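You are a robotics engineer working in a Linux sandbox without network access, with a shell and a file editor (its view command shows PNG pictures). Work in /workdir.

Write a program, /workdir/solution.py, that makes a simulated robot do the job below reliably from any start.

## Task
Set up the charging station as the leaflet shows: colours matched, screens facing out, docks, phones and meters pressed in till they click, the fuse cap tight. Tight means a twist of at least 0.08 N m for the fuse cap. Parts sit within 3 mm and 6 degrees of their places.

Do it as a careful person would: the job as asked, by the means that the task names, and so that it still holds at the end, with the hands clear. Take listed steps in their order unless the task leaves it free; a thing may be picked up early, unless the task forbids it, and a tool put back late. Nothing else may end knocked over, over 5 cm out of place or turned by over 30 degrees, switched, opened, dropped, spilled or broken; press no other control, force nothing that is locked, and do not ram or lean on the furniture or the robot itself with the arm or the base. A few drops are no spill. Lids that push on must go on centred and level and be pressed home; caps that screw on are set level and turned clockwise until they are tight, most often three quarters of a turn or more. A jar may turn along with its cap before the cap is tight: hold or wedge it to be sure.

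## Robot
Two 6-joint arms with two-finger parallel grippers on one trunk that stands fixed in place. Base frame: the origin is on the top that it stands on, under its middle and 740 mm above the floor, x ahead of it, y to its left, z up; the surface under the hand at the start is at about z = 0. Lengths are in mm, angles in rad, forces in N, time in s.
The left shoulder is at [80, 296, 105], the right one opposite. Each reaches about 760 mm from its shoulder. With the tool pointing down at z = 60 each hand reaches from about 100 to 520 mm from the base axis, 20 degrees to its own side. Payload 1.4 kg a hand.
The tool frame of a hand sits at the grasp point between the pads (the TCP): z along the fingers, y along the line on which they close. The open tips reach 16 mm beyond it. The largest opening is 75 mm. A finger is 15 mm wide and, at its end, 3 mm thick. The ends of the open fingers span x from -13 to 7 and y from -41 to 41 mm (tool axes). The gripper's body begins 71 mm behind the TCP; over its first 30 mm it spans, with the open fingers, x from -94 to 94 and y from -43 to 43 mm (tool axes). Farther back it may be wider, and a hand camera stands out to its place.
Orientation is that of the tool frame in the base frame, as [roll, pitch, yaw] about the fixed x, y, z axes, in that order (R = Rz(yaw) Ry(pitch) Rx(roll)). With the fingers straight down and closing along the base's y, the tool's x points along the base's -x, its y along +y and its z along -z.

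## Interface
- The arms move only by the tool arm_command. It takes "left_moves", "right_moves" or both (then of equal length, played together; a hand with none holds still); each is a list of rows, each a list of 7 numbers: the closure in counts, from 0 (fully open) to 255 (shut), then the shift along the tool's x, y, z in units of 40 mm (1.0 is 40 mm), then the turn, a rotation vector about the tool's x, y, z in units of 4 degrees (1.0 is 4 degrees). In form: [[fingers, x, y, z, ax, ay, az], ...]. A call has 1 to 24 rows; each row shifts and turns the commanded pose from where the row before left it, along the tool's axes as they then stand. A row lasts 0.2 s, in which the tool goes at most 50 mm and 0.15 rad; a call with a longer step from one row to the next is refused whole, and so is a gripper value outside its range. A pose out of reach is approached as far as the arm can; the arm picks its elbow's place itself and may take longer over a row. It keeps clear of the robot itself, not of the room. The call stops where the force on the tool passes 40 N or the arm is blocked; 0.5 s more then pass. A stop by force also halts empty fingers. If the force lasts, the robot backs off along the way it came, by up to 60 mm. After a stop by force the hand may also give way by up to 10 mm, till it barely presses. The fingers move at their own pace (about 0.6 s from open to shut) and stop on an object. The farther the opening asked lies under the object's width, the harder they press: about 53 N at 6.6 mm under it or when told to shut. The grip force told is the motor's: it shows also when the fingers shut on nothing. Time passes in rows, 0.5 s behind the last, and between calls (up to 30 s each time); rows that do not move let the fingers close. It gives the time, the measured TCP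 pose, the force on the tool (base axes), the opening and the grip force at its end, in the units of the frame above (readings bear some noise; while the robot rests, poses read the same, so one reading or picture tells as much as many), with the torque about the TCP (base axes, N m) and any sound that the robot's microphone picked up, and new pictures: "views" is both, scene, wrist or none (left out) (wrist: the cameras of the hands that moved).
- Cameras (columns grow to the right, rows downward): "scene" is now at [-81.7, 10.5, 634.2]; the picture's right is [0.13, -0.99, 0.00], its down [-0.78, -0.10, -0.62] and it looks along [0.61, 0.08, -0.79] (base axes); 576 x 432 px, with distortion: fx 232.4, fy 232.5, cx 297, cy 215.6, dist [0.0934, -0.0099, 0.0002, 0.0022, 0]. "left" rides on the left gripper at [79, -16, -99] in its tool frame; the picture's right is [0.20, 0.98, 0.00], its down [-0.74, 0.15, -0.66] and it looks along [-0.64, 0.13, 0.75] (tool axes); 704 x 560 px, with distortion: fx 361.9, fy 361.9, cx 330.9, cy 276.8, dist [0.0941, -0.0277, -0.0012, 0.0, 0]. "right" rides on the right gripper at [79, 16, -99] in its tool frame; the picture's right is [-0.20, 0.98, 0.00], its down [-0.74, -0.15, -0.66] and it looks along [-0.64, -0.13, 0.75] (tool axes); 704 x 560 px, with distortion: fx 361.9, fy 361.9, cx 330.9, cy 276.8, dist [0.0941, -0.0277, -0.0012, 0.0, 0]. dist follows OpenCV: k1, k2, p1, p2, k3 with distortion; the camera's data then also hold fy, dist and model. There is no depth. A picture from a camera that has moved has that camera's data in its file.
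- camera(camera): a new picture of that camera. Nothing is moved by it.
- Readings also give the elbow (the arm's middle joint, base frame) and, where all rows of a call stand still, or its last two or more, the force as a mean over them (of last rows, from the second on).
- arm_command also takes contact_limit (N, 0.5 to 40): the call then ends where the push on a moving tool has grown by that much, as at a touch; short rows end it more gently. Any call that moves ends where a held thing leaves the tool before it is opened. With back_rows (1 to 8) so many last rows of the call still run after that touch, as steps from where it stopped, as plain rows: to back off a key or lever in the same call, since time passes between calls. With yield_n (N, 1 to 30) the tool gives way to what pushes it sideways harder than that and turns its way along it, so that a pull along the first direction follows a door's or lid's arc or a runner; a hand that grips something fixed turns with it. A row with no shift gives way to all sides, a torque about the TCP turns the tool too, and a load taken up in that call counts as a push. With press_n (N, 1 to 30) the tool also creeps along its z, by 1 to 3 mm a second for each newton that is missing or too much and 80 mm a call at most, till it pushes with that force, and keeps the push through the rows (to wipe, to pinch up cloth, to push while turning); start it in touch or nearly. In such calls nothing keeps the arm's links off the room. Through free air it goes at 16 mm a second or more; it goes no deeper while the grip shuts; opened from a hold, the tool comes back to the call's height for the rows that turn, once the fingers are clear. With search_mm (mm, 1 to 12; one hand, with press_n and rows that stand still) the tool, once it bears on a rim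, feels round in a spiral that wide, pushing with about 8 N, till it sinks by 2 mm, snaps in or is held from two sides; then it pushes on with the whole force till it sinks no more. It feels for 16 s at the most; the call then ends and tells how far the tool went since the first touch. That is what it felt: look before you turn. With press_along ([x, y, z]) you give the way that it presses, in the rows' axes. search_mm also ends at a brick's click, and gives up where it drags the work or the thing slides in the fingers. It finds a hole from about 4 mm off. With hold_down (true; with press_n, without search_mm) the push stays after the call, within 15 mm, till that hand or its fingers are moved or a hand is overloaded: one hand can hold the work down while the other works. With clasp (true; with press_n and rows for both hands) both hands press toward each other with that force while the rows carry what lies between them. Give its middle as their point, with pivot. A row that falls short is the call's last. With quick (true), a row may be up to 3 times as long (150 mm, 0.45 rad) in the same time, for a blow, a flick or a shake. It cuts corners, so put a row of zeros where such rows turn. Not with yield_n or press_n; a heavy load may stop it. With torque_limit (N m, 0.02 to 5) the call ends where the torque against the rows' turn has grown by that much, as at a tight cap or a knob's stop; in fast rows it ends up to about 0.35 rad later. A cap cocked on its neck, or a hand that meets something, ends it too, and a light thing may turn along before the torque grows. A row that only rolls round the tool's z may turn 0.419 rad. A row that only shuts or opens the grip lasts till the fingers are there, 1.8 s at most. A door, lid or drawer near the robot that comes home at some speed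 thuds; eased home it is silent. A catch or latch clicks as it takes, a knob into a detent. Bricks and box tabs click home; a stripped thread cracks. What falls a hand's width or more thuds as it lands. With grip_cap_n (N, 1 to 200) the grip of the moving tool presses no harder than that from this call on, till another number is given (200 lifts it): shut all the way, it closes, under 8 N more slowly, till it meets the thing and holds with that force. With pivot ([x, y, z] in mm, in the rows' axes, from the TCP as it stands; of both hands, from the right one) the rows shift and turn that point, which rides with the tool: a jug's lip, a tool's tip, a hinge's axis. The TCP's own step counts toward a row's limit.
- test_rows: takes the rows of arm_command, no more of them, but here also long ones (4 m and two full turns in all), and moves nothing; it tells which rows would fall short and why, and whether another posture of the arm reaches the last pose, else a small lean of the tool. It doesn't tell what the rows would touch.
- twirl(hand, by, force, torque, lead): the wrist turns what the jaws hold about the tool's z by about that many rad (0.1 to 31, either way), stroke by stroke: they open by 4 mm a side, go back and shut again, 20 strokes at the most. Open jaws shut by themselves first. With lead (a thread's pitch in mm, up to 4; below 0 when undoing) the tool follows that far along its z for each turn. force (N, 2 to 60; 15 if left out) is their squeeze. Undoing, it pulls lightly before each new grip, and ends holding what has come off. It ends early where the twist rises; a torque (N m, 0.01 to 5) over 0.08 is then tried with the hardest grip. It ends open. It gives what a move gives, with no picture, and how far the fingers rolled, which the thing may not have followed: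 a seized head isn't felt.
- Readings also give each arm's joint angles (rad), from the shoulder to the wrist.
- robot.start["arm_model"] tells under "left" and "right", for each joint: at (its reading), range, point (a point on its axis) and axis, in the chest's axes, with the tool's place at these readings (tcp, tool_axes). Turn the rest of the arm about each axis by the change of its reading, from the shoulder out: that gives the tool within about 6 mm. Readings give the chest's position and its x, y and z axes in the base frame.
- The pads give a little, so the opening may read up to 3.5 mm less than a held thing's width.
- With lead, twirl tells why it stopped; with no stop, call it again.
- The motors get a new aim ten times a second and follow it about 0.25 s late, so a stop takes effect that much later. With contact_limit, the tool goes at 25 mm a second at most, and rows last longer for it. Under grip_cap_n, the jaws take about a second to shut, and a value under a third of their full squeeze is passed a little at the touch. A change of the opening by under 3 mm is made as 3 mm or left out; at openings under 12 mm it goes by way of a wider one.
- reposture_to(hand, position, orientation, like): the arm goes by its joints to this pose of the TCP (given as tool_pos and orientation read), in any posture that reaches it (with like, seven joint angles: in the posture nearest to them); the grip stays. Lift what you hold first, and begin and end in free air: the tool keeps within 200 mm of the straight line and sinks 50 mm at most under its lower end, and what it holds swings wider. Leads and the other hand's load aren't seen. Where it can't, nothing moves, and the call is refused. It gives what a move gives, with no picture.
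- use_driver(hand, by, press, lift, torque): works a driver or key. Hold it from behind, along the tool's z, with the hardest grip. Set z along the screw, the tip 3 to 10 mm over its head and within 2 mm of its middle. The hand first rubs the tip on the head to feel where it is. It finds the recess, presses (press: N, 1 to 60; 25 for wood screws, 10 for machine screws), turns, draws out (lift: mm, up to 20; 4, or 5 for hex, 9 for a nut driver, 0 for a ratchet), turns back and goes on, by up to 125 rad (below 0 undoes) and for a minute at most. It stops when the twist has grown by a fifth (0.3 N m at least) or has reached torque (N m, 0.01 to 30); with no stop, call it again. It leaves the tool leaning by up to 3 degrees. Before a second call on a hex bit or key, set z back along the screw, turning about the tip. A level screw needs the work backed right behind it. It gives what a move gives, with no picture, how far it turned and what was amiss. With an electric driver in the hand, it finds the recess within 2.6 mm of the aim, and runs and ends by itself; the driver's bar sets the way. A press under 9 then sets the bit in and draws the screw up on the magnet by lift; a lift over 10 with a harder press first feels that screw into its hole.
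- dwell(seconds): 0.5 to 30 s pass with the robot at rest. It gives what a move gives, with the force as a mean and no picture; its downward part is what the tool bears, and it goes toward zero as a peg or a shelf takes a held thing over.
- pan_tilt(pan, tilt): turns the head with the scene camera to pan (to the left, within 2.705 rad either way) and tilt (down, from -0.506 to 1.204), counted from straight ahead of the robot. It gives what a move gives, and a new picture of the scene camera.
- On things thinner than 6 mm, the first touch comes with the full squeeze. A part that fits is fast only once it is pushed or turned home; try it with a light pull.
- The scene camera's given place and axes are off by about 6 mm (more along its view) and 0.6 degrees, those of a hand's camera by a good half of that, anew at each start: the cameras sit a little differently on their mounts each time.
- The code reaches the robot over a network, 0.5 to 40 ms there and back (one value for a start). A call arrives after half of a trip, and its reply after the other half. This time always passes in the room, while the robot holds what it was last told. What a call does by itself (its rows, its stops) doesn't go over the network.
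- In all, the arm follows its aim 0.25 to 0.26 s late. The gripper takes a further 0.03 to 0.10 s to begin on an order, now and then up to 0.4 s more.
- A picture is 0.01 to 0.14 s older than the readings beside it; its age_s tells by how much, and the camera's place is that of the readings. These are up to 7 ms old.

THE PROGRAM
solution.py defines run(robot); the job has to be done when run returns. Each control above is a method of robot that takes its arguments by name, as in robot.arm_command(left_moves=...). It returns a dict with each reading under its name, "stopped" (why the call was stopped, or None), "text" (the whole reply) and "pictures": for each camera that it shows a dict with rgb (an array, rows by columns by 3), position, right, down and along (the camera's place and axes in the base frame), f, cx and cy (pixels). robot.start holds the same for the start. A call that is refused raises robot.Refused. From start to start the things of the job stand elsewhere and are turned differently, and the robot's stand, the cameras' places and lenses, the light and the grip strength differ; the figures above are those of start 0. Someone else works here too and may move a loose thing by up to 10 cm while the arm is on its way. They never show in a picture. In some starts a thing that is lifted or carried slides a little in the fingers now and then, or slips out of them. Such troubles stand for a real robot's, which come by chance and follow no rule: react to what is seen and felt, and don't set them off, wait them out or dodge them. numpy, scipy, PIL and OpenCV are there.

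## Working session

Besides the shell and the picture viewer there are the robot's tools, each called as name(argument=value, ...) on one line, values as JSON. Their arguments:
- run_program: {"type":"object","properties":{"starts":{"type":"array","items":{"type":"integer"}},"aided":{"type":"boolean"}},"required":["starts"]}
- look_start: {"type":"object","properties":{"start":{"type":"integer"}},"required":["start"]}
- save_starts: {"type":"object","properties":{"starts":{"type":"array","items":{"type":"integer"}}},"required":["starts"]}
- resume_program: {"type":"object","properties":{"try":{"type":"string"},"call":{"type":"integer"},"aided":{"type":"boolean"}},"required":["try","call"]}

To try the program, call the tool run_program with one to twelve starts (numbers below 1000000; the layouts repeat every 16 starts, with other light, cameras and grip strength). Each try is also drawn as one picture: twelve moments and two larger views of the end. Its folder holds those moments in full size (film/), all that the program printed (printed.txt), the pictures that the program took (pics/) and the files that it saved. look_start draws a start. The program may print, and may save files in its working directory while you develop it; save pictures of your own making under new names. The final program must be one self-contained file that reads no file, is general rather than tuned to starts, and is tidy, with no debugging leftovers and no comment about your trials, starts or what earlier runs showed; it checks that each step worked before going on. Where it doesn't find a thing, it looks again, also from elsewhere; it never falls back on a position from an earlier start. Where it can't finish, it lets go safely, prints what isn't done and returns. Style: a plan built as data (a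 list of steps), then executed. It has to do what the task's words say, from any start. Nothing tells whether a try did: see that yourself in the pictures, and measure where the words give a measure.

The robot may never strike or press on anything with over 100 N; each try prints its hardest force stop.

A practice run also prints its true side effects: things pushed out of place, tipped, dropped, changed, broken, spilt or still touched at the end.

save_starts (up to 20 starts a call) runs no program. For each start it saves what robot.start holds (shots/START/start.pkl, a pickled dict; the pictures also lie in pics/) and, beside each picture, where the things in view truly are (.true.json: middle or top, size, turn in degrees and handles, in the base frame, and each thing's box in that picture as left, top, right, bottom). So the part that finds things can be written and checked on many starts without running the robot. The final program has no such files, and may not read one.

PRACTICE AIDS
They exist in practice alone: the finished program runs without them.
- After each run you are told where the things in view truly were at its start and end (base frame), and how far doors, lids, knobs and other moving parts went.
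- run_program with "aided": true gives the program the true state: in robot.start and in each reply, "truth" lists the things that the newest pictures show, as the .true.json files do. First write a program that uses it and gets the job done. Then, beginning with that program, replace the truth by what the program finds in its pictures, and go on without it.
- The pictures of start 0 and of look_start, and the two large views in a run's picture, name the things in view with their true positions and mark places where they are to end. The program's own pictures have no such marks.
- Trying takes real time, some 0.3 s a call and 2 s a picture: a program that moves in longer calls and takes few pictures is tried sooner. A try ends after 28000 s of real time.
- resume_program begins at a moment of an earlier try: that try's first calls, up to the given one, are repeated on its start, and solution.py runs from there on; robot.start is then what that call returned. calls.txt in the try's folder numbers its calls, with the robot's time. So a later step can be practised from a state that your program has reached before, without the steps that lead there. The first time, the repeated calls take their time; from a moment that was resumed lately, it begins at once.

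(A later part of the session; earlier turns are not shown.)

```bash
cd /workdir && cat src/75_job.py
```

```text
# ---------------------------------------------------------------- handling the parts

AIM = {"meter": -1.1, "rest": -0.4}  # where the foot slips in best, from the middle of the mouth
NUDGES = [(0, 0), (0, 0), (-1.5, 0), (1.5, 0), (0, 1.2), (0, -1.2), (-3, 0), (3, 0)]
CAP_OPENING, CAP_SQUEEZE, CAP_TWIST = 40, 30, 0.15


def pushes(down):
    return np.outer(down, (0, 0, -1, 0))


def wiggle(down, aside, twist):
    """Pushes that bear down while they circle sideways and twist to and fro."""
    a = np.arange(10) * np.pi / 4
    circle = np.c_[aside * np.cos(a), aside * np.sin(a), -down + 0 * a, twist * np.sin(1.5 * a)]
    return np.r_[pushes([down / 2, down]), circle, pushes([down / 2])]


class Handler(Worker):
    """Picks parts up and sets them into seats."""

    def turns(self, part, seat):
        """The seat in each of the ways that the part may be turned in it."""
        turns = range(0, 360, 15) if part.kind in ROUND else (0, 180) if part.kind == "rest" else (0,)
        return [seat.turned(np.radians(turn)) for turn in turns]

    def on_bench(self, part, R, yaws):
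        """Seats on the freest spots of the bench, for a part that is turned by R and then by each of the yaws."""
        grid = np.mgrid[-260:-50:25, -400:410:30, 0:1].reshape(3, -1).T + (*self.station.T[:2, 3], BENCH_TOP)
        grid = grid[(grid[:, 0] > 130) & (abs(grid[:, 1]) < 480)]
        T = np.array([pose(spot) for spot in grid])
        space = self.room(self.arms[0]).distance(T, np.array([[0, 0, 40, 0.0]]), [part], 200, floor=False)
        space -= 12 * (abs(grid[:, 0] - self.station.T[0, 3] - MAT_EDGE) < 22)
        for spot in part.trail + [part.T[:3, 3]] if part.T is not None else []:
            space -= 30 * (norm(grid - spot) < 20)
        spots = grid[space >= min(48, np.sort(space)[-16])]
        spots = spots[::len(spots) // 60 + 1]
        return [Seat(None, resting(part, R, spot, yaw)) for spot in spots for yaw in np.radians(yaws)]

    def free_seats(self, part):
        """The empty slots and holes that hold a part of this kind upright."""
        holes = [self.seats[part.kind, bay].loosely() for bay in BAYS if part.kind in ("rest", "meter")]
        return [seat for seat in self.slots.get(part.kind, []) + holes if not self.occupant(seat)]

    def stages(self, part, hops):
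        """Seats where a part can be set down for a change of grip."""
        if part.kind in self.slots:
            return [turned for seat in self.free_seats(part) for turned in self.turns(part, seat)]
        yaws = (-40, 0, 40, 90, -90, 135, -135, 180)
        return self.on_bench(part, face_of(part.T), yaws if hops > 2 or has_fallen(part) else yaws[:3])

    def refuges(self, arm, face):
        """Seats for the held part as it is held, those within easy reach first: holes, slots, the bare bench."""
        part = arm.held
        own = self.stages(part, 1) if part.kind in self.slots else []
        firm, light = ([seat for seat in own if seat.base.kind == kind] for kind in ("station", "rack"))
        for seats in (firm, light, self.on_bench(part, face, range(0, 360, 45))):
            margins = [arm.solve(self.holding(arm, seat, 0))[1][0] for seat in seats]
            yield from [seats[k] for k in np.argsort(margins)[::-1][:8] if margins[k] > 0.03]

    def tasks(self, part, seat):
        """Sets of grips, each with the seats that it is to bring the part into. A fallen part is first tipped up."""
        if not has_fallen(part):
            return [([grip for arm in self.arms for grip in grips_for(part, arm)], self.turns(part, seat))]
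        face = face_of(part.T)
        return [([grip for arm in self.arms for grip in tumbling_grips(part, arm, face[2], ahead)],
                 self.on_bench(part, face @ rot(np.cross(ahead, face[2]), np.radians(TUMBLE)), range(0, 360, 30)))
                for ahead in ((X, -X, Y, -Y) if face[2, 2] < -0.5 else (Z,))]

    def route(self, parts, seat, fewest=1):
        """Which of the parts is best brought into the seat, and by which legs (grip, seat)."""
        rooms, best = {arm: self.room(arm) for arm in self.arms}, (np.inf, [], None)
        routers = [Router(part, *task, rooms, self.setbacks) for part in parts for task in self.tasks(part, seat)]
        for hops in range(fewest, 4):
            for router in routers if best[0] > REGRIP * hops else []:
                stages = self.stages(router.part, hops) if hops > 1 else ()
                best = min(best, (*router.route(stages, hops), router.part), key=lambda way: way[0])
        for part in parts if not best[1] and parts[0].kind == "dock" else []:
            face = face_of(part.T)
            grips = [grip for arm in self.arms for grip in narrow_grips(part, arm, face[2])]
            router = Router(part, grips, self.on_bench(part, face, range(0, 360, 60)), rooms, self.setbacks)
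            best = (*router.route((), 1), part)
        if not best[1]:
            raise Trouble(f"no grip was found for the {parts[0].name}")
        return best[2], best[1]

    def way_to(self, part, grip):
        """The opening that keeps the fingers farthest from a part and its neighbours, and the shift that leads away."""
        room, T = self.room(grip.arm).with_thing(part, part.T), part.T @ grip.T

        def spare(opening):
            fingers = np.concatenate(hand_balls(grip.arm.side, round(opening))[:2])
            outside = room.distance(T[None], fingers, [part], floor=False)[0]
            return min(outside, (opening - grip.width) / 2) + opening / 20

        for opening in sorted({min(grip.opening + more, WIDEST) for more in (0, 3, 6, 9)}, key=spare, reverse=True):
            way = room.way_out(T, opening, least=-1)
            if way:
                return opening, (way[-1] - T)[:3, 3]
        raise Trouble(f"the way to the {part.name} is blocked")

    def hover(self, part, grip):
        """Takes the open hand to just above a part, by way of a look at it. Gives the opening."""
        arm, planned, (opening, away) = grip.arm, part.T, self.way_to(part, grip)
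        self.travel(arm, arm.solve(shifted(planned @ grip.T, away))[0][0], opening, look=True)
        view = self.hand_view(arm)
        if not self.recognise(view, part) and view.hidden(apply(part.T, part.corners), self.others(part)).mean() < 0.7:
            self.find(part)
            raise Trouble(f"the {part.name} was not where it had been")
        if norm(gap(planned, part.T) * np.repeat([1, 60], 3)) > 14:
            raise Trouble(f"the {part.name} has moved")
        T = part.T @ grip.T
        if arm.solve([T, shifted(T, (part.seat.depth + 10) * Z)])[1].min() < 0.02:
            raise Trouble(f"the {part.name} is out of reach with this grip")
        overlap = apply(part.T, part.corners)[:, 2].max() - apply(T, FINGERTIP)[2]
        arm.follow(arm.line(shifted(T, away * min((overlap + 4) / max(away[2], 1), 1))), 0.3)
        return opening

    def close_on(self, part, grip):
        """Lowers the open hand over a part and shuts it. A hand that is held up on the way goes no farther."""
        arm, opening = grip.arm, self.hover(part, grip)

        def within(mm):
            return norm(apply(part.T @ grip.T, PINCH) - apply(arm.tool, PINCH)) < mm

        arm.follow(arm.line(shifted(part.T @ grip.T, 5 * Z)), 0.13, look=True)
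        if within(14):
            self.see(self.hand_view(arm), part)
            arm.reach(part.T @ grip.T)
        there = within(5)
        arm.set_fingers(0) if there else arm.settle()
        if not there or abs(arm.opening + 1 - grip.width) > 3:
            arm.set_fingers(opening)
            self.unsure.add(part)
            raise Trouble(f"the fingers missed the {part.name}")

    def pick(self, part, grip):
        """Lifts a part out of its seat. One that slides in the fingers and is left behind is set down again."""
        arm, seat = grip.arm, part.seat
        self.close_on(part, grip)
        in_hand = inv(arm.tool) @ part.T
        part.trail.append(part.T[:3, 3])
        arm.held, arm.width, part.T, part.seat = part, arm.opening, None, None
        arm.in_hand = squared(in_hand, apply(grip.T, PINCH), part.kind in ROUND)
        arm.hold_doubt, arm.clicked = None, False
        rise = seat.depth + 10
        clear = part.trail[-1][2] + rise
        for _ in range(3):
            arm.follow(arm.line(shifted(arm.tool, rise * Z)), 0.15, look=True)
            self.hand_view(arm)
            rise = clear - apply(arm.tool, arm.foot)[2]
            if rise < 6:
                break
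            if rise > 10 and has_slid(grip):
                arm.follow(arm.line(self.holding(arm, seat, 0)), 0.1)
                self.release(arm, seat.loosely())
                raise Trouble(f"the {part.name} slid in the fingers")

    def holding(self, arm, seat, height):
        """The tool's pose that holds the part at a height above its place in a seat."""
        return shifted(seat.T, height * Z) @ inv(arm.in_hand)

    def look_at(self, arm, seat):
        """How the held part lies from its place in a seat. Once it is down there, it cannot sink in the fingers."""
        in_hand, doubt, view = arm.in_hand, arm.hold_doubt, self.hand_view(arm)
        if gap(seat.T, arm.tool @ in_hand)[2] < seat.mouth + 1 and gap(in_hand, arm.in_hand)[2] < -1.2:
            arm.in_hand, arm.hold_doubt = in_hand, doubt
        if seat.base and seat.base is not self.station:
            self.track(view, seat.base)
        return gap(seat.T, arm.tool @ arm.in_hand)

    def place(self, arm, seat):
        part, seated = arm.held, self.holding(arm, seat, 0)
        way = self.room(arm).way_out(seated, arm.opening, (part, arm.in_hand), seat.depth + 10, least=-1)
        if way is None:
            raise Trouble(f"the way to the seat of the {part.name} is blocked")
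        self.travel(arm, arm.solve(way[-1])[0][0], look=True)
        self.look_at(arm, seat)
        if seat.base:
            self.enter(arm, seat)
            if part is not self.cap:
                self.push_home(arm, seat)
        else:
            arm.reach(self.holding(arm, seat, 6))
            arm.lower(seat.T[:3, 3], 4)
        self.release(arm, seat.loosely() if seat.clicks and not arm.clicked else seat)

    def line_up(self, arm, seat):
        """Brings the held part to just above its seat."""
        arm.settle()
        arm.follow(arm.line(self.holding(arm, seat, seat.depth + 15)), 0.2)
        for _ in range(3):
            arm.follow(arm.line(self.holding(arm, seat, seat.depth + 7)), 0.1, look=True)
            miss = self.look_at(arm, seat)
            if arm.solve(self.holding(arm, seat, 0))[1][0] < 0:
                raise Trouble(f"the {arm.held.name} cannot reach its seat as it is held")
            if norm(miss[:2]) < 4 and norm(miss[3:]) < 0.03 and miss[2] > seat.depth + 2:
                return

    def enter(self, arm, seat):
        """Brings the part's foot into its seat. It is in once it is seen there, or holds against a light pull."""
        for nudge in NUDGES:
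            self.line_up(arm, seat)
            rim = apply(seat.T, (nudge[0] + AIM.get(arm.held.kind, 0), nudge[1], seat.mouth))
            arm.steer(rim)
            arm.lower(rim, 5, look=True)
            if arm.held is self.cap:
                self.start_thread(arm, seat)
            elif self.feel_in(arm, seat):
                return
            sunk = gap(seat.T, arm.tool @ arm.in_hand)[2] < seat.mouth + 2
            arm.settle()
            if not arm.comes_free(shifted(arm.tool, 12 * Z), 0.15, 6) and sunk:
                return
        raise Trouble(f"the {arm.held.name} did not go into its seat")

    def feel_in(self, arm, seat):
        """Wiggles a part on the rim of its seat and says whether it has gone in. A rack may be dragged along."""
        share = 0.45 if seat.base.kind == "rack" else 1
        for feel in (wiggle(4, 3 * share, 0.12 * share), wiggle(8, 2.5 * share, 0.3 * share), None):
            miss = self.look_at(arm, seat)
            if seat.base.kind == "rack" and 4.5 <= norm(miss[:2]) < 15 and -4 < miss[2] < seat.mouth - 8:
                self.put(seat.base, shifted(seat.base.T, seat.T[:3, :2] @ miss[:2]), level_doubt(3, 2))
                return True
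            if arm.clicked or norm(miss[:2]) < 4.5 and -4 < miss[2] < max(seat.mouth - 2.8, 1.8):
                return True
            if feel is None or norm(miss[:2]) > 3.5 or miss[2] > seat.mouth - 0.8 and feel[1, 2] < -4:
                return False
            arm.press(arm.angles, feel, look=True)

    def start_thread(self, arm, seat):
        """Wiggles the cap down on to its neck and gives it the first bit of a turn."""
        arm.press(arm.angles, wiggle(4, 3, 0.12))
        turn = seat.T @ pose(-3 * Z, rot(Z, np.radians(-15))) @ inv(seat.T)
        arm.follow(arm.line(turn @ arm.tool), 0.3)

    def push_home(self, arm, seat):
        """Pushes the part down as far as it goes: harder and harder until it clicks, if it is to click."""
        arm.follow(arm.line(self.holding(arm, seat, 0)), 0.1)
        home = arm.solve(self.holding(arm, seat, 0))[0][0]
        if seat.drop:
            return
        for force in range(6, 39, 4) if seat.clicks else (4, 8, 12) if seat.home else (3, 5):
            arm.press(home, pushes([force - 2, force]))
            miss = gap(seat.T, arm.tool @ arm.in_hand)
            astray = norm(miss[:2]) > 5 + force / 3 or miss[2] < -5 - force / 2
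            if arm.clicked or astray or not seat.clicks and miss[2] < 0.5:
                break
        arm.press(home, pushes(np.linspace(force, 2, 2 + force // 5)[1:]), look=True)
        if seat.clicks and not arm.clicked:
            arm.settle()
        miss = self.look_at(arm, seat)
        if not arm.clicked and (norm(miss[:2]) > 5 or abs(miss[2]) > max(seat.mouth, 6)):
            raise Trouble(f"the {arm.held.name} gave way beside its seat")

    def release(self, arm, seat):
        """Lets go of the part, draws the hand back and sees whether the part stands as it should."""
        arm.settle()
        part, arm.held = arm.held, None
        opening = min(arm.opening + 12, WIDEST)
        arm.set_fingers(opening)
        self.seat(part, seat)
        way = self.room(arm).way_out(arm.tool, opening, least=-30) or [shifted(arm.tool, 30 * Z)]
        arm.follow(arm.line(way[-1]), 0.17, look=True)
        if face_of(seat.T)[2] @ seat.T[2, :3] < 0.97:
            self.unsure.add(part)
            self.recognise(self.hand_view(arm), part)
        elif not self.see(self.hand_view(arm), part) and part.kind != "cap":
            any(self.recognise(view, part) for view in self.views_of(part, 95, 2))
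        if seat.home and not self.sits(part):
            part.seat = seat.loosely()

    def sits(self, part):
        """Whether a part lies well within what is allowed round its seat."""
        miss = gap(shifted(part.seat.T, -part.seat.drop * Z), part.T)
        return part.kind in ROUND or norm(miss[:3]) < 2.2 and norm(miss[3:]) < 0.08

    def set_down(self, arm, seats, face):
        """Sets the held part into the first of the seats that takes it, or else wherever there is room."""
        for seat in itertools.chain(seats, self.refuges(arm, face)):
            try:
                return self.place(arm, seat)
            except Trouble as trouble:
                if arm.held is None or arm.has_lost():
                    raise
                self.setbacks[arm].append(self.holding(arm, seat, 0))
                print(f"{trouble}; trying another way")
        raise Trouble(f"there is no place for the {arm.held.name}")

    def advance(self, parts, seat, fewest=1):
        """Carries one of the parts a leg of its way into a seat, and tells which. If it slides, it is put back."""
        self.make_sure(parts)
        part, legs = self.route(parts, seat, fewest)
        (grip, goal), origin = legs[0], part.seat
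        self.setbacks[grip.arm].append(part.T @ grip.T)
        self.pick(part, grip)
        self.setbacks[grip.arm].pop()
        self.set_down(grip.arm, (origin, goal) if has_slid(grip) else (goal, origin), face_of(origin.T))
        return part

    def install(self, parts, seat):
        """Brings one of the parts into its home, by way of other places if need be."""
        under = self.fuse if self.cap in parts else seat.base
        if under is not self.station and not at_home(under):
            raise Trouble(f"the {under.name} is not in its place")
        name, parts = parts[0].name, [part for part in parts if not at_home(part) and part not in self.missing]
        for _ in range(8 * bool(parts)):
            parts = [self.advance(parts, seat)]
            if at_home(parts[0]):
                return
        raise Trouble(f"no {name} got into its seat")


def has_slid(grip):
    """Whether the held part is pinched a long way from where the grip was to take it."""
    return norm(apply(inv(grip.arm.in_hand), PINCH) - apply(grip.T, PINCH)) > 12


def squared(in_hand, point, round_part):
    """A part's pose in the hand once the shut fingers have centred it and turned it flat against them."""
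    R = in_hand[:3, :3]
    across = unit(Y - R[:, 2] * R[1, 2]) if round_part else max([*R.T, *-R.T], key=lambda axis: axis[1])
    R = Rotation.from_rotvec(np.cross(across, Y)).as_matrix() @ R
    return pose(apply(in_hand, point) * (1, 0, 1) - R @ point, R)
```

```bash
cd /workdir && sed -n 645,680p runs/036_start154/log.txt | cut -c1-200; echo ...; sed -n 738,750p runs/036_start154/log.txt | cut -c1-200; echo ...; sed -n 900,1060p runs/036_start154/log.txt | cut -c1-170
```

```text
 692.2 #387   miss [ 0.66 -0.02  0.13  0.01 -0.58 -0.05] depth 8.5 F [-0.4  0.5  2. ]
 694.2 #389     fingers 51.0 51.0 0.0
 696.1 #390     move r 0.17 err [-0.04  0.39  0.17] dq [-1. -0. -1.  0. -5. -0.] lag [  7. -18. -14.  13.  16.  11.] 
 696.1 #390    fit station ok 362 0.98 [ 0.46  0.8   0.59  0.02 -0.28  0.02]
 696.1 #390    fit blue dock ok 79 0.78 [ 0.15  0.05  0.23  0.32  0.76 -0.32]
 696.1 #390 STEP the green phone
 696.1 #390 ROUTE green phone [287.48 301.8    8.4 ] -8 [('left', 't40 z88 w58', array([457.08, -45.14]))]
 700.5 #392     move r 1.0 err [ 0.2  -1.23  3.22] dq [ -9.   1. -10.   0.  -2.  -2.] lag [ 3. -5. -3. 14. -9. -9.] 
 703.5 #394     move l 1.0 err [1.23 0.79 0.02] dq [-4.  2.  0. -5. -1.  1.] lag [10.  3. 15. -9. 12.  9.] 
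 703.5 #394    fit station ok 154 0.95 [-1.92  1.34 -4.9   0.43  0.38 -0.06]
 703.5 #394    fit phone rack NO 9 1.00 [-0.32 -0.66  0.45  0.05  0.06  0.03]
 703.5 #394    fit red phone ok 96 0.92 [ 0.93 -1.28 -0.02 -0.4  -0.45  0.51]
 703.5 #394    fit yellow phone ok 56 1.00 [ 1.13 -0.61  1.54  0.23 -1.41  0.15]
 703.5 #394    fit blue phone ok 68 1.00 [ 1.05 -1.36 -0.1  -0.55  0.09  0.76]
 703.5 #394    fit green phone ok 289 0.98 [ 0.07  0.49  0.13  0.15 -4.49 -0.3 ]
 705.5 #395     move l 0.3 err [ 0.83 -0.32  1.27] dq [-0.  3. -5.  0. -3. -1.] lag [ -6.  -8.  21. -15.  -8.  -9.] 
 707.2 #396     move l 0.13 err [ 0.58 -0.04 13.92] dq [ -0.   5. -55.  45.  -1.  -1.] lag [ 0.  0.  2.  4.  0. -0.] out of reach
 708.7 #398     fingers 75 75.0 0.0
 708.7 #398 TROUBLE the green phone: the fingers missed the green phone
 710.8 #399     move l 0.25 err [0.59 0.19 0.43] dq [-1.  1. -1. -2.  0. -0.] lag [  1.   4. -15.  16.  -1.  -0.] 
 713.5 #401     move l 1.0 err [ 0.04 -0.78 -0.89] dq [ 6. -1.  4. -3.  3.  7.] lag [  0.   7. -19.  16.   7.   4.] 
 713.5 #401    fit station ok 169 0.98 [-1.69 -0.03 -1.7   0.16  0.15 -0.09]
 713.5 #401    fit phone rack ok 131 1.00 [ 0.58  0.17 -0.72  0.3   0.22 -0.18]
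 713.5 #401    fit red phone ok 110 0.91 [ 0.08 -0.17 -0.11 -0.17  0.14  1.35]
 713.5 #401    fit yellow phone ok 59 1.00 [ 0.46  0.18  0.86  0.03 -0.79 -0.05]
 713.5 #401    fit blue phone ok 74 0.95 [ 0.37 -0.47 -0.11 -0.38  0.28  0.88]
 713.5 #401    fit green phone ok 273 0.99 [-0.13  0.24  0.01  0.01 -4.52  0.02]
 713.5 #401 TROUBLE the green phone: no grip was found for the green phone
 713.5 #401 TROUBLE the green phone: no grip was found for the green phone
 713.5 #401 STEP the red phone
 713.5 #401 ROUTE red phone [339.26 294.07   7.93] -7 [('left', 't28 z100 w58', array([456.89, 110.68]))]
 716.8 #403     move l 1.0 err [ 0.15 -0.34 -0.02] dq [ 3. -0.  0. -1.  4.  5.] lag [  3.  11. -16. -12. -15. -15.] 
 716.8 #403    fit station ok 151 0.93 [-0.42  0.95 -2.08  0.24  0.08  0.02]
 716.8 #403    fit phone rack ok 20 1.00 [ 0.04 -0.12  0.01  0.01 -0.01 -0.1 ]
 716.8 #403    fit yellow phone ok 80 1.00 [ 1.11 -0.47 -0.19 -0.27 -0.41 -0.57]
 716.8 #403    fit green phone ok 110 0.98 [ 0.2  -0.32  0.18 -0.19 -0.46  0.06]
...
 748.5 #423     fingers 69.3 69.3 0.0
 751.6 #424     move l 0.17 err [ 0.13 -0.01  0.49] dq [-0. -3.  4. -4.  0. -1.] lag [ -1.  25. -19.  17.  -0.   1.] 
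 751.6 #424    fit red phone ok 320 1.00 [-0.18 -0.62  0.24 -0.   -0.26 -0.32]
 751.6 #424    fit back rest ok 37 1.00 [ 0.24  0.31  0.09  0.08  0.15 -0.14]
 751.6 #424    fit red phone ok 320 1.00 [-0.1  -0.1  -0.   -0.    0.   -0.09]
 751.6 #424 STEP the blue phone
 751.6 #424 TROUBLE the blue phone: no grip was found for the blue phone
 751.6 #424 TROUBLE the blue phone: no grip was found for the blue phone
 751.6 #424 TROUBLE the blue phone: no grip was found for the blue phone
 751.6 #424 STEP the yellow phone
 751.6 #424 ROUTE yellow phone [442.24 279.93   7.68] -8 [('left', 't32 z100 w58', array([456.76,  32.67]))]
 756.2 #426     move l 1.0 err [ 1.32 -0.35 -0.61] dq [ 1.  5. -3. -2.  0.  1.] lag [ -7. -21.  18. -11. -11. -11.] 
 756.2 #426    fit station NO 24 0.92 [-1.12  1.31 -1.74  0.23  0.2   0.03]
...
 825.0 #476    fit station ok 48 0.88 [ 5.14 -1.61  3.29 -0.43 -0.92  0.04]
 825.0 #476    fit yellow dock NO 14 0.36 [-0.25  0.86  0.02 -1.14 -0.4  -0.22]
 825.0 #476   miss [-4.05  3.22  1.66  0.8   1.55 -0.01] depth 6.4 F [-0.2  0.1 -0.4]
 827.4 #478     move l 0.15 err [ 0.28 -0.14  0.6 ] dq [-0. -3.  3. -3. -0. -0.] lag [  0.  28. -18.  17.   0.  -0.] 
 829.3 #480     move l 0.2 err [-0.89  0.26 -2.  ] dq [2. 3. 2. 1. 2. 0.] lag [  4. -28.  14. -13.  10.  10.] 
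 830.9 #481     move l 0.1 err [-0.09 -0.3   0.23] dq [ 1.  1. -2.  1.  1. -0.] lag [ -7. -25.  18. -13. -13.   0.] 
 830.9 #481    held True 494 0.85 [ 0.12  0.04  0.02  0.02 -0.07 -0.03]
 830.9 #481    fit station NO 36 0.81 [ 4.61 -0.72  2.01 -0.15 -0.79 -0.2 ]
 830.9 #481    fit red phone ok 431 0.93 [-2.34  1.58 -1.44  0.19  0.53 -0.11]
 830.9 #481    fit back rest NO 11 1.00 [ 0.23 -0.11  0.01 -0.11  0.06 -0.04]
 830.9 #481    fit back rest ok 67 0.96 [-0.29 -0.   -0.33 -0.01  0.1  -0.16]
 830.9 #481    fit yellow dock ok 26 0.69 [ 0.    0.05 -0.08 -0.35 -0.03 -0.25]
 830.9 #481   miss [ 3.84 -2.26 17.22 -0.45 -0.9   0.1 ] depth 6.4 F [ 2.6 -3.7  1. ]
 832.4 #482     move l 0.1 err [-1.36  0.69 -1.58] dq [ 1. -1.  6. -0.  1.  1.] lag [ -3.  25.   9.  15. -12.  -1.] 
 832.4 #482    held True 494 0.89 [-0.1  -0.06  0.02 -0.04  0.03  0.08]
 832.4 #482    fit station NO 27 1.00 [-0.44  0.58 -0.39  0.05  0.11  0.11]
 832.4 #482    fit red phone ok 428 0.93 [ 0.08  0.64 -0.29  0.14  0.05  0.05]
 832.4 #482    fit back rest ok 76 0.82 [ 0.06  0.06 -0.13 -0.01 -0.05  0.19]
 832.4 #482    fit yellow dock NO 19 0.89 [ 0.05 -0.14 -0.27 -0.53  0.63  0.36]
 832.4 #482   miss [-1.63  0.26 12.47  0.06  0.21  0.04] depth 6.4 F [ 0.5 -0.2  0.1]
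 832.4 #482       sight [15. -8. -1.] [-1.56  1.47  6.08]
 833.6 #483       sight [16.  5. -1.] [ 1.9  -1.19  7.58]
 834.6 #484       sight [15. -8. -1.] [-1.44  1.62  6.49]
 835.5 #485       sight [16. -1. -1.] [ 0.37 -0.01  7.08]
 835.5 #485       sight [27. -3. -1.] [ 0.37 -0.01 12.08]
 837.0 #486     lower [-0.1   0.49 -2.79] F [-2.9  2.3 -0.6]
 837.0 #486    held True 496 0.85 [-0.11  0.72 -2.3   0.41  0.1   0.01]
 837.0 #486    fit station ok 54 0.83 [ 5.3  -1.51  3.24 -0.37 -0.96 -0.07]
 837.0 #486    fit yellow dock NO 11 0.45 [-1.21  0.83 -0.53 -2.08 -1.78  0.56]
 837.0 #486   miss [-4.67  1.26 -0.07  1.01  1.74 -0.03] depth 6.4 F [-2.9  2.3 -0.6]
 839.5 #488     move l 0.15 err [0.06 0.09 0.5 ] dq [  0.  -9.  14. -10.   0.  -0.] lag [ -2.  34. -29.  24.  -1.   0.] 
 841.4 #490     move l 0.2 err [ 0.19 -0.65  1.84] dq [ 1. -4.  1. -2.  0. -1.] lag [ -7. -20.  -3. -10.  11. -10.] 
 843.0 #491     move l 0.1 err [-0.56 -0.57 -0.21] dq [  1. -11.  20. -14.  -1.  -0.] lag [ -2. -13.  -4.   2.   2.  -1.] 
 843.0 #491    held True 496 0.90 [-0.04  0.66 -2.25  0.37  0.    0.  ]
 843.0 #491    fit station NO 38 0.84 [ 4.13 -1.39  2.52 -0.31 -0.74 -0.12]
 843.0 #491    fit red phone ok 434 0.94 [-2.62  0.85 -1.18  0.01  0.55  0.01]
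 843.0 #491    fit back rest NO 8 1.00 [ 0.11 -0.14  0.02 -0.1  -0.02 -0.02]
 843.0 #491    fit back rest ok 68 0.94 [-0.2  -0.07 -0.07 -0.05  0.06 -0.09]
 843.0 #491    fit yellow dock ok 29 0.72 [ 0.   -0.05 -0.04 -0.29  0.01 -0.08]
 843.0 #491   miss [ 3.72 -1.11 14.03 -0.13 -1.06 -0.04] depth 6.4 F [ 3.2 -3.6  1.7]
 843.0 #491       sight [ 13.  17. -13.] [ 6.81 -1.06  7.55]
 844.3 #492       sight [11. -3.  5.] [-1.13 -0.69  4.79]
 845.2 #493       sight [11. -1. -0.] [ 0.26 -0.12  5.1 ]
 845.2 #493       sight [23. -2. -0.] [ 0.26 -0.12 10.1 ]
 846.8 #494     lower [-0.31  0.28 -1.09] F [-2.2  1.8  0.7]
 846.8 #494    held True 496 0.88 [-0.06  0.05 -0.23  0.03  0.14 -0.  ]
 846.8 #494    fit station ok 50 0.90 [ 4.78 -1.99  2.86 -0.39 -0.88 -0.14]
 846.8 #494    fit yellow dock NO 10 0.60 [ 0.1   1.1   0.15 -0.84 -0.05  0.17]
 846.8 #494   miss [-7.36  2.47  2.19  0.99  1.76 -0.42] depth 6.4 F [-2.2  1.8  0.7]
 849.3 #496     move l 0.15 err [ 0.32 -0.12  0.39] dq [-0. -3.  3. -3. -0. -1.] lag [  1.  27. -19.  17.   0.   0.] 
 851.2 #498     move l 0.2 err [ 0.82 -2.78  3.12] dq [ 1. -6.  0. -6. -5.  0.] lag [ -7. -18.  -3.  -6.  16.  10.] 
 852.8 #499     move l 0.1 err [ 0.33 -1.98 -0.37] dq [  1.  -7.  15. -15.  -4.  -1.] lag [ -1. -17.   1.   3.  15.   2.] 
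 852.8 #499    held True 495 0.88 [ 0.15  0.03 -0.07  0.03 -0.04 -0.05]
 852.8 #499    fit station NO 28 0.86 [ 4.41 -1.03  3.02 -0.18 -0.85 -0.17]
 852.8 #499    fit red phone ok 432 0.94 [-1.92  1.79 -1.01  0.21  0.4   0.06]
 852.8 #499    fit back rest NO 10 1.00 [ 0.54  0.09  0.   -0.18  0.16 -0.08]
 852.8 #499    fit back rest ok 65 0.95 [-0.3  -0.07 -0.16 -0.07  0.02 -0.15]
 852.8 #499    fit yellow dock ok 26 0.69 [-0.04  0.05 -0.05 -0.25 -0.02 -0.06]
 852.8 #499   miss [ 3.79 -4.44 15.96 -0.83 -0.99 -0.23] depth 6.4 F [ 3.5 -3.   1.4]
 854.2 #500     move l 0.1 err [-1.51  0.25  0.07] dq [ 1. -3.  3.  2. -0.  1.] lag [ -8.  27. -18.  12.  12.   9.] 
 854.2 #500    held True 496 0.90 [-0.05 -0.04 -0.01 -0.03  0.03  0.13]
 854.2 #500    fit station NO 40 0.85 [ 5.77 -1.73  3.05 -0.43 -0.97 -0.  ]
 854.2 #500    fit red phone ok 433 0.94 [-0.28  0.65 -1.    0.08  0.22 -0.03]
 854.2 #500    fit back rest ok 70 0.93 [ 0.01  0.05 -0.19  0.02  0.06  0.11]
 854.2 #500    fit yellow dock ok 39 0.85 [ 0.09  0.   -0.1  -0.19 -0.03 -0.28]
 854.2 #500   miss [-1.23 -0.26 14.88 -0.08 -0.04  0.05] depth 6.4 F [-4.2  2.2 -3.6]
 854.2 #500       sight [ 21. -12.  10.] [-4.13 -0.24  8.53]
 855.4 #501       sight [23.  1.  3.] [ 0.73 -1.41 10.5 ]
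 855.4 #501       sight [34.  0.  3.] [ 0.73 -1.41 15.5 ]
 856.9 #502     lower [ 0.13 -0.55 -0.12] F [-2.8  2.9  0.8]
 856.9 #502    held True 490 0.89 [-0.08 -0.01  0.01 -0.01  0.05  0.08]
 856.9 #502    fit station NO 43 0.88 [ 5.7  -1.78  3.17 -0.39 -1.02 -0.1 ]
 856.9 #502    fit red phone ok 436 0.95 [-0.06  0.37 -0.39  0.03  0.1   0.04]
 856.9 #502    fit back rest ok 77 0.82 [ 0.03  0.04 -0.14 -0.04 -0.13  0.13]
 856.9 #502    fit yellow dock NO 18 0.89 [ 0.01  0.03 -0.39 -0.53  0.83  0.08]
 856.9 #502   miss [ 3.16 -0.55  6.53  0.58  0.05  0.27] depth 6.4 F [-2.8  2.9  0.8]
 860.5 #503     wiggle 4.0 [ 1.8  -2.14  0.19] F [ 1.5 -1.2  2.7] 
 860.5 #503    held True 488 0.89 [ 0.02  0.05 -0.03  0.03  0.04 -0.12]
 860.5 #503    fit station NO 31 0.94 [ 0.55  2.57 -0.11  0.21  0.07  0.37]
 860.5 #503    fit red phone ok 439 0.93 [1.   2.98 0.11 0.13 0.   0.15]
 860.5 #503    fit back rest ok 77 0.86 [ 0.22  0.18 -0.17 -0.07  0.21 -0.08]
 860.5 #503    fit back rest NO 9 0.89 [ 0.37  0.26  0.   -0.21  0.19 -0.08]
 860.5 #503    fit yellow dock ok 21 0.90 [ 0.18  0.08 -0.18 -0.52  0.66  0.33]
 860.5 #503   miss [ 3.59 -5.25  6.72 -0.32  0.01 -0.21] depth 6.4 F [ 1.5 -1.2  2.7]
 863.1 #505     move l 0.15 err [ 0.29 -0.4   0.34] dq [ 0. -1.  2. -3. -0. -0.] lag [ -0.  26. -17.  17.   0.   0.] 
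 863.1 #505 TROUBLE the yellow phone did not go into its seat; trying another way
 864.5 #506     move l 0.25 err [-0.05  0.62  1.  ] dq [-2. -0. -4.  3. -4. -5.] lag [  8. -24.  20.  11.  15.  15.] 
 868.8 #508     move l 0.7 err [0.96 0.72 0.79] dq [ 1.  2. -5.  2.  5. -0.] lag [ -7. -19.  21. -14. -16. -10.] 
 868.8 #508    held True 325 0.90 [-1.13  0.22 -0.08  0.2   0.73  0.29]
 868.8 #508    fit station NO 31 0.55 [ 4.18 -4.47  7.67 -0.6  -1.15 -0.33]
 868.8 #508    fit red phone ok 30 0.97 [-1.29  0.18 -1.02  0.49 -0.28 -0.12]
 868.8 #508    fit blue phone ok 193 0.94 [-1.02 -0.27 -0.31 -0.08  0.2  -0.59]
 868.8 #508   miss [-0.21  3.6  40.65  0.46  0.48  0.57] depth 24 F [ 2.6 -1.4 -0.1]
 870.7 #510     move l 0.2 err [0.51 1.69 0.24] dq [-1. -0.  0. -1.  4. -4.] lag [ -2. -17.  16. -12. -15.  -6.] 
 872.1 #511     move l 0.1 err [ 0.23 -0.19  0.2 ] dq [-1.  0. -1.  0. -1.  2.] lag [  1.  -0.  18. -13. -10.   8.] 
 872.1 #511    held True 292 0.88 [-0.48  0.18 -0.06  0.19  0.4   0.19]
 872.1 #511    fit station NO 32 0.97 [-1.29 -0.07 -0.39  0.05  0.13 -0.06]
 872.1 #511    fit red phone ok 38 0.92 [-0.66 -0.29 -0.32  0.46 -0.39 -0.13]
 872.1 #511    fit blue phone ok 267 0.97 [-0.77  0.18 -0.42  0.2   0.13  0.01]
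 872.1 #511   miss [-0.28  0.28 31.17 -0.04  0.24  0.22] depth 24 F [1.4 0.  0.3]
 872.1 #511       sight [21. -5. -1.] [-0.2   0.3   7.17]
 873.3 #512       sight [20. -2. -2.] [0.84 0.56 7.25]
 873.3 #512       sight [35. -5. -2.] [ 0.84  0.56 12.25]
 874.8 #513     lower [-1.68  0.56 -4.19] F [-1.2  0.  -0.8]
 874.8 #513    held True 228 0.93 [-0.76 -0.09  0.03 -0.    0.22  0.23]
 874.8 #513    fit station NO 39 0.95 [-1.59  0.3  -1.61  0.08  0.24 -0.09]
 874.8 #513    fit red phone ok 26 0.96 [-1.05  0.22 -1.13  0.43 -0.2  -0.06]
 874.8 #513    fit blue phone ok 318 0.87 [-0.23  0.65 -0.54  0.52  0.05  0.18]
 874.8 #513   miss [-1.66 -0.09 20.47 -0.24  2.03  0.27] depth 24 F [-1.2  0.  -0.8]
 877.4 #514     move l 0.1 err [-0.29 -0.03  0.62] dq [ -0.   7. -12.  12.  -0.  -0.] lag [ -0. -24.  28. -25. -10. -10.] 
 878.5 #515     press 3 [-0.97 -0.   -0.32] F [-0.5 -0.4  3.2] 
 879.5 #516     press 2.0 [-0.85 -0.02 -0.17] F [1.6 0.  2.4] 
 879.5 #516    held True 111 1.00 [-4.38 -0.48  0.17 -0.18  1.41 -0.16]
 879.5 #516    fit station ok 45 0.98 [-2.13  0.06 -0.57  0.11  0.1  -0.2 ]
 879.5 #516    fit blue phone ok 436 0.90 [-0.1   0.09 -0.07  0.17  0.12  0.18]
 879.5 #516   miss [-2.34  0.14 -0.19 -0.03  1.03 -0.04] depth 24 F [1.6 0.  2.4]
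 881.4 #518     fingers 69.6 69.6 0.2
 883.9 #519     move l 0.17 err [ 0.72  0.02 -0.21] dq [-0. -1.  4. -7. -0. -0.] lag [  1.  18. -20.  21.   1.   0.] 
 883.9 #519    fit station NO 20 0.95 [-0.24  0.66 -0.84  0.06  0.13  0.07]
 883.9 #519    fit red phone ok 54 1.00 [-0.02  0.87 -0.62  0.4  -0.28  0.04]
 883.9 #519    fit yellow phone ok 194 1.00 [ 1.9   0.06 -0.69 -0.13 -0.93 -0.07]
 883.9 #519 ROUTE yellow phone [442.48 279.83   7.05] -8 [('left', 't32 z100 w58', array([456.51,  32.82]))]
 886.2 #521     move l 1.0 err [-0.07  0.12  0.55] dq [-1.  0. -2.  2. -1.  1.] lag [  1.  16. -13.  11.   1. -12.] 
 886.2 #521    fit station NO 24 0.96 [-0.5   0.15 -0.31  0.03  0.09  0.03]
 886.2 #521    fit red phone ok 62 1.00 [-0.22  0.1  -0.14  0.25 -0.27  0.01]
 886.2 #521    fit blue phone ok 163 0.96 [-0.01 -0.31 -0.08 -0.21 -0.41 -0.14]
 886.2 #521    fit yellow phone ok 197 1.00 [ 0.69  0.05 -0.09 -0.   -0.21  0.01]
 887.8 #522     move l 0.3 err [0.46 0.21 0.56] dq [-0.  2. -4.  3.  1.  2.] lag [ -2. -18.  20. -16.  -2.  -1.] 
 889.8 #523     move l 0.13 err [0.7  0.38 0.72] dq [-1.  3. -6.  4.  0. -2.] lag [  2.  13.  22. -18.   1.  -9.] 
 889.8 #523    fit station ok 45 0.91 [-0.23  0.4  -0.95  0.08  0.06  0.01]
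 889.8 #523    fit yellow phone ok 128 0.95 [-0.21  0.18  0.36  0.16  0.79 -0.08]
 891.0 #524     move l 0.2 err [1.21 0.54 1.18] dq [-1.  2. -6.  2.  1.  1.] lag [  0.  14.  22. -16.   9.  10.] 
 892.0 #525     move l 0.2 err [ 0.89 -0.    0.9 ] dq [-1.  1. -4.  1. -1.  1.] lag [ -2. -18.  19. -14. -10.   0.] 
 893.4 #526     fingers 0 57.6 53.8
 895.2 #527    TEXT arm_command stopped in row 6 (left hand): the held thing left the tool; the commanded pose is now the measured one ['stopped in row 6 (left hand): the
 895.2 #527 TROUBLE the yellow phone: the yellow phone slipped out of the hand
 896.4 #528     fingers 69.6 69.9 0.1
 896.4 #528 LOST yellow phone [451.6  279.05  48.37]
 897.7 #529     move l 0.25 err [1.16 0.1  0.44] dq [-0.  2. -3. -2. -0. -0.] lag [  1.  14. -13.  15.   0.   1.] 
 901.4 #531     move l 1.0 err [0.41 0.83 0.17] dq [-1. -1.  1. -2.  3.  0.] lag [ -5. -14. -16.  15.   8.  10.] 
 901.4 #531    fit phone rack ok 57 1.00 [-3.11  0.04 -0.44 -0.01  0.4  -0.1 ]
 901.4 #531    fit green phone NO 28 0.21 [ 1.98  1.37 -0.78 -0.64  1.36 -0.57]
 901.4 #531    fit blue phone ok 250 0.86 [-0.27 -0.29  0.87  0.17  0.21  0.39]
 901.4 #531    fit yellow phone ok 241 0.96 [ 0.34  0.53 -0.06 -0.12  0.08 -0.16]
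 901.4 #531 ROUTE yellow phone [441.85 280.08   7.17] -8 [('left', 't32 z100 w58', array([456.51,  32.81]))]
 905.8 #533     move l 1.0 err [ 1.15 -0.65  0.69] dq [ 1. -2.  2. -7.  1.  4.] lag [  5.  19. -17.  -6. -12. -15.] 
 905.8 #533    fit station NO 23 0.96 [-1.49  0.26 -0.96  0.1   0.18 -0.07]
 905.8 #533    fit red phone ok 61 1.00 [-0.89  0.17 -0.82  0.4  -0.25 -0.17]
 905.8 #533    fit blue phone ok 156 0.93 [-0.4  -0.11 -0.45 -0.07  0.06 -0.02]
 905.8 #533    fit yellow phone ok 201 1.00 [ 0.97  0.08 -0.42  0.01 -0.7   0.1 ]
 907.4 #534     move l 0.3 err [-0.72 -0.31  0.63] dq [ 1. -5.  3. -1.  1.  3.] lag [  1. -12.  12. -12. -12. -13.] 
 909.3 #535     move l 0.13 err [ 0.69 -0.19  0.87] dq [ 1. -0. -2. -1.  2.  3.] lag [  1.  17.  18. -13.  -1. -13.] 
 909.3 #535    fit station NO 43 0.79 [-0.5   0.19 -0.52  0.05  0.1   0.02]
 909.3 #535    fit red phone NO 18 1.00 [ 0.    0.12 -0.18  0.31 -0.34 -0.05]
 909.3 #535    fit yellow phone ok 129 0.98 [-1.19  0.52 -0.07  0.19  0.65  0.11]
 910.6 #536     move l 0.2 err [ 0.46 -0.32  0.39] dq [ 1.  2. -4.  2.  0. -0.] lag [  1.  15.  19. -15.  -0. -10.] 
 912.1 #537     fingers 0 57.6 53.8
 914.0 #538     move l 0.15 err [ 1.33 -0.11  0.92] dq [-0. -1. -0. -3. -0.  1.] lag [ -0. -16. -16.  19.   0.  -1.] 
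 914.0 #538    held True 305 0.92 [-1.49  0.59  0.07  0.35  1.14  0.44]
 914.0 #538    fit station NO 30 1.00 [-1.4   0.45 -0.81  0.12  0.17 -0.02]
 914.0 #538    fit red phone ok 40 0.95 [-0.7   0.22 -0.72  0.4  -0.22 -0.05]
```

```bash
cd /workdir && sed -n 385,425p runs/036_start147/log.txt | cut -c1-200
```

```text
 442.9 #244 ROUTE back rest [ 507.06 -253.12    7.61] 1 [('right', 't32 z68 w50', array([454.81, -16.1 ]))]
 447.2 #246     move r 1.0 err [-0.24 -1.17 -0.64] dq [-3. -4.  9. -8. -2. -5.] lag [ -3. -17.   7.  -6.  -8.  -6.] 
 447.2 #246    fit rest rack ok 28 0.93 [ 0.66 -1.48 -0.36  0.08  0.08 -0.05]
 447.2 #246    fit back rest ok 128 0.90 [-0.07  0.15 -0.67  0.15  0.66  0.76]
 448.7 #247     move r 0.3 err [ 1.04 -0.45 -0.66] dq [-0.  3. -1. -3.  2. -4.] lag [ -6.  18.  16. -10. -12.  -7.] 
 450.4 #248     move r 0.13 err [0.28 0.03 0.92] dq [ 0. -1. -1.  0.  1.  5.] lag [ -2.  22.  16. -14. -12.   6.] 
 450.4 #248    fit back rest ok 151 0.69 [-0.78  0.08 -1.42  0.21  0.47  0.74]
 451.7 #249     move r 0.2 err [-0.94  0.13 -2.45] dq [ 1.  1.  8. -6.  1. -1.] lag [ -3.  20.   7.  -8. -12. -10.] 
 452.7 #250     move r 0.2 err [0.71 0.19 2.28] dq [ 1.  0. -9.  8.  2. -1.] lag [-1.  0. -6.  5. -3. -1.] 
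 454.1 #251     fingers 0 49.0 56.6
 456.1 #252     move r 0.15 err [-0.36 -0.13 -0.66] dq [-0. -3.  7. -5. -0. -0.] lag [  1. -18. -22.  19.   1.   0.] 
 456.1 #252    held True 182 0.91 [ 1.78  0.19  1.05  0.11 -0.64  0.48]
 460.0 #254     move r 0.7 err [ 0.59 -0.24 -1.53] dq [-2. -0.  6. -7. -2. -5.] lag [  8.  24. -21.  20.  13.  16.] 
 460.0 #254    held True 182 0.84 [ 0.35 -0.19  0.05 -0.03 -0.41 -1.01]
 460.0 #254    fit station ok 198 0.99 [ 0.14  0.1  -0.62 -0.11 -0.06 -0.02]
 460.0 #254   miss [ 0.67 -0.67 34.21 -0.04 -0.23 -0.4 ] depth 20 F [-3.8 -2.7 -1.9]
 461.9 #256     move r 0.2 err [ 0.22 -0.68 -0.85] dq [-1. -1.  5. -4. -1. -4.] lag [  2.  25. -20.  17. -11.  -7.] 
 463.1 #257     move r 0.1 err [-0.87 -0.74 -0.45] dq [-1.  2. -2.  6. -2.  4.] lag [  1. -25.  17. -19.   1.   7.] 
 463.1 #257    held True 182 0.89 [-0.1  -0.06  0.02 -0.02  0.1  -0.48]
 463.1 #257    fit station ok 216 0.99 [ 0.49 -0.6  -0.18 -0.05 -0.03 -0.12]
 463.1 #257   miss [-1.43  0.03 26.46  0.01  0.37 -0.34] depth 20 F [2.5 2.8 0.6]
 463.1 #257       sight [15. -6.  3.] [-0.99  0.    6.46]
 464.2 #258       sight [15.  5.  3.] [1.46 1.96 7.3 ]
 465.2 #259       sight [15. -2.  3.] [-0.18  0.7   6.77]
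 465.2 #259       sight [26. -4.  3.] [-0.18  0.7  11.77]
 466.6 #260    TEXT arm_command stopped in row 5 (right hand): the force on the tool passed its limit at 40 N (the readings are from after the stop); the commanded pose is now the measured one ['stopp
 466.6 #260     lower [0.71 0.15 0.23] F [1.2 1.8 1.1]
 466.6 #260    held True 180 0.89 [-1.62  0.01  1.33 -0.23  3.52  0.04]
 466.6 #260    fit station ok 235 0.98 [-0.58 -0.14 -0.06 -0.05  0.01  0.03]
 466.6 #260   miss [-0.71 -0.01 21.45 -0.63  4.03 -0.48] depth 20 F [1.2 1.8 1.1]
 470.1 #261     wiggle 4.0 [ 0.34 -1.32 -8.21] F [ 1.6  0.7 -0.2] 
 470.1 #261    held True 129 0.93 [ 0.2   0.03 -1.47  0.14 -1.17  1.12]
 470.1 #261    fit station ok 244 0.98 [ 1.58 -1.57  0.1   0.05  0.03 -0.26]
 470.1 #261   miss [-1.29  0.25 12.15 -0.75  3.75 -0.08] depth 20 F [ 1.6  0.7 -0.2]
 473.5 #262     move r 0.1 err [-2.04  2.13 -0.02] dq [  1.  -0.  -1.   2. -11.  -2.] lag [  5. -23.  16. -15.  22.  -9.] 
 474.6 #263     press 4 [-2.72  1.59 -1.26] F [0.7 1.2 6.8] 
 475.6 #264     press 2.0 [-2.28  1.83 -0.69] F [-0.7 -1.3  1.7] 
 475.6 #264    held True 107 0.87 [-0.59  0.06 -0.31  0.18 -0.42  1.3 ]
 475.6 #264    fit station ok 373 0.87 [-1.04  0.86 -0.7  -0.01  0.2   0.04]
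 475.6 #264   miss [-0.84 -0.14 -0.07  0.28 -0.08  0.59] depth 20 F [-0.7 -1.3  1.7]
 477.4 #266     fingers 61.0 61.0 0.0
```

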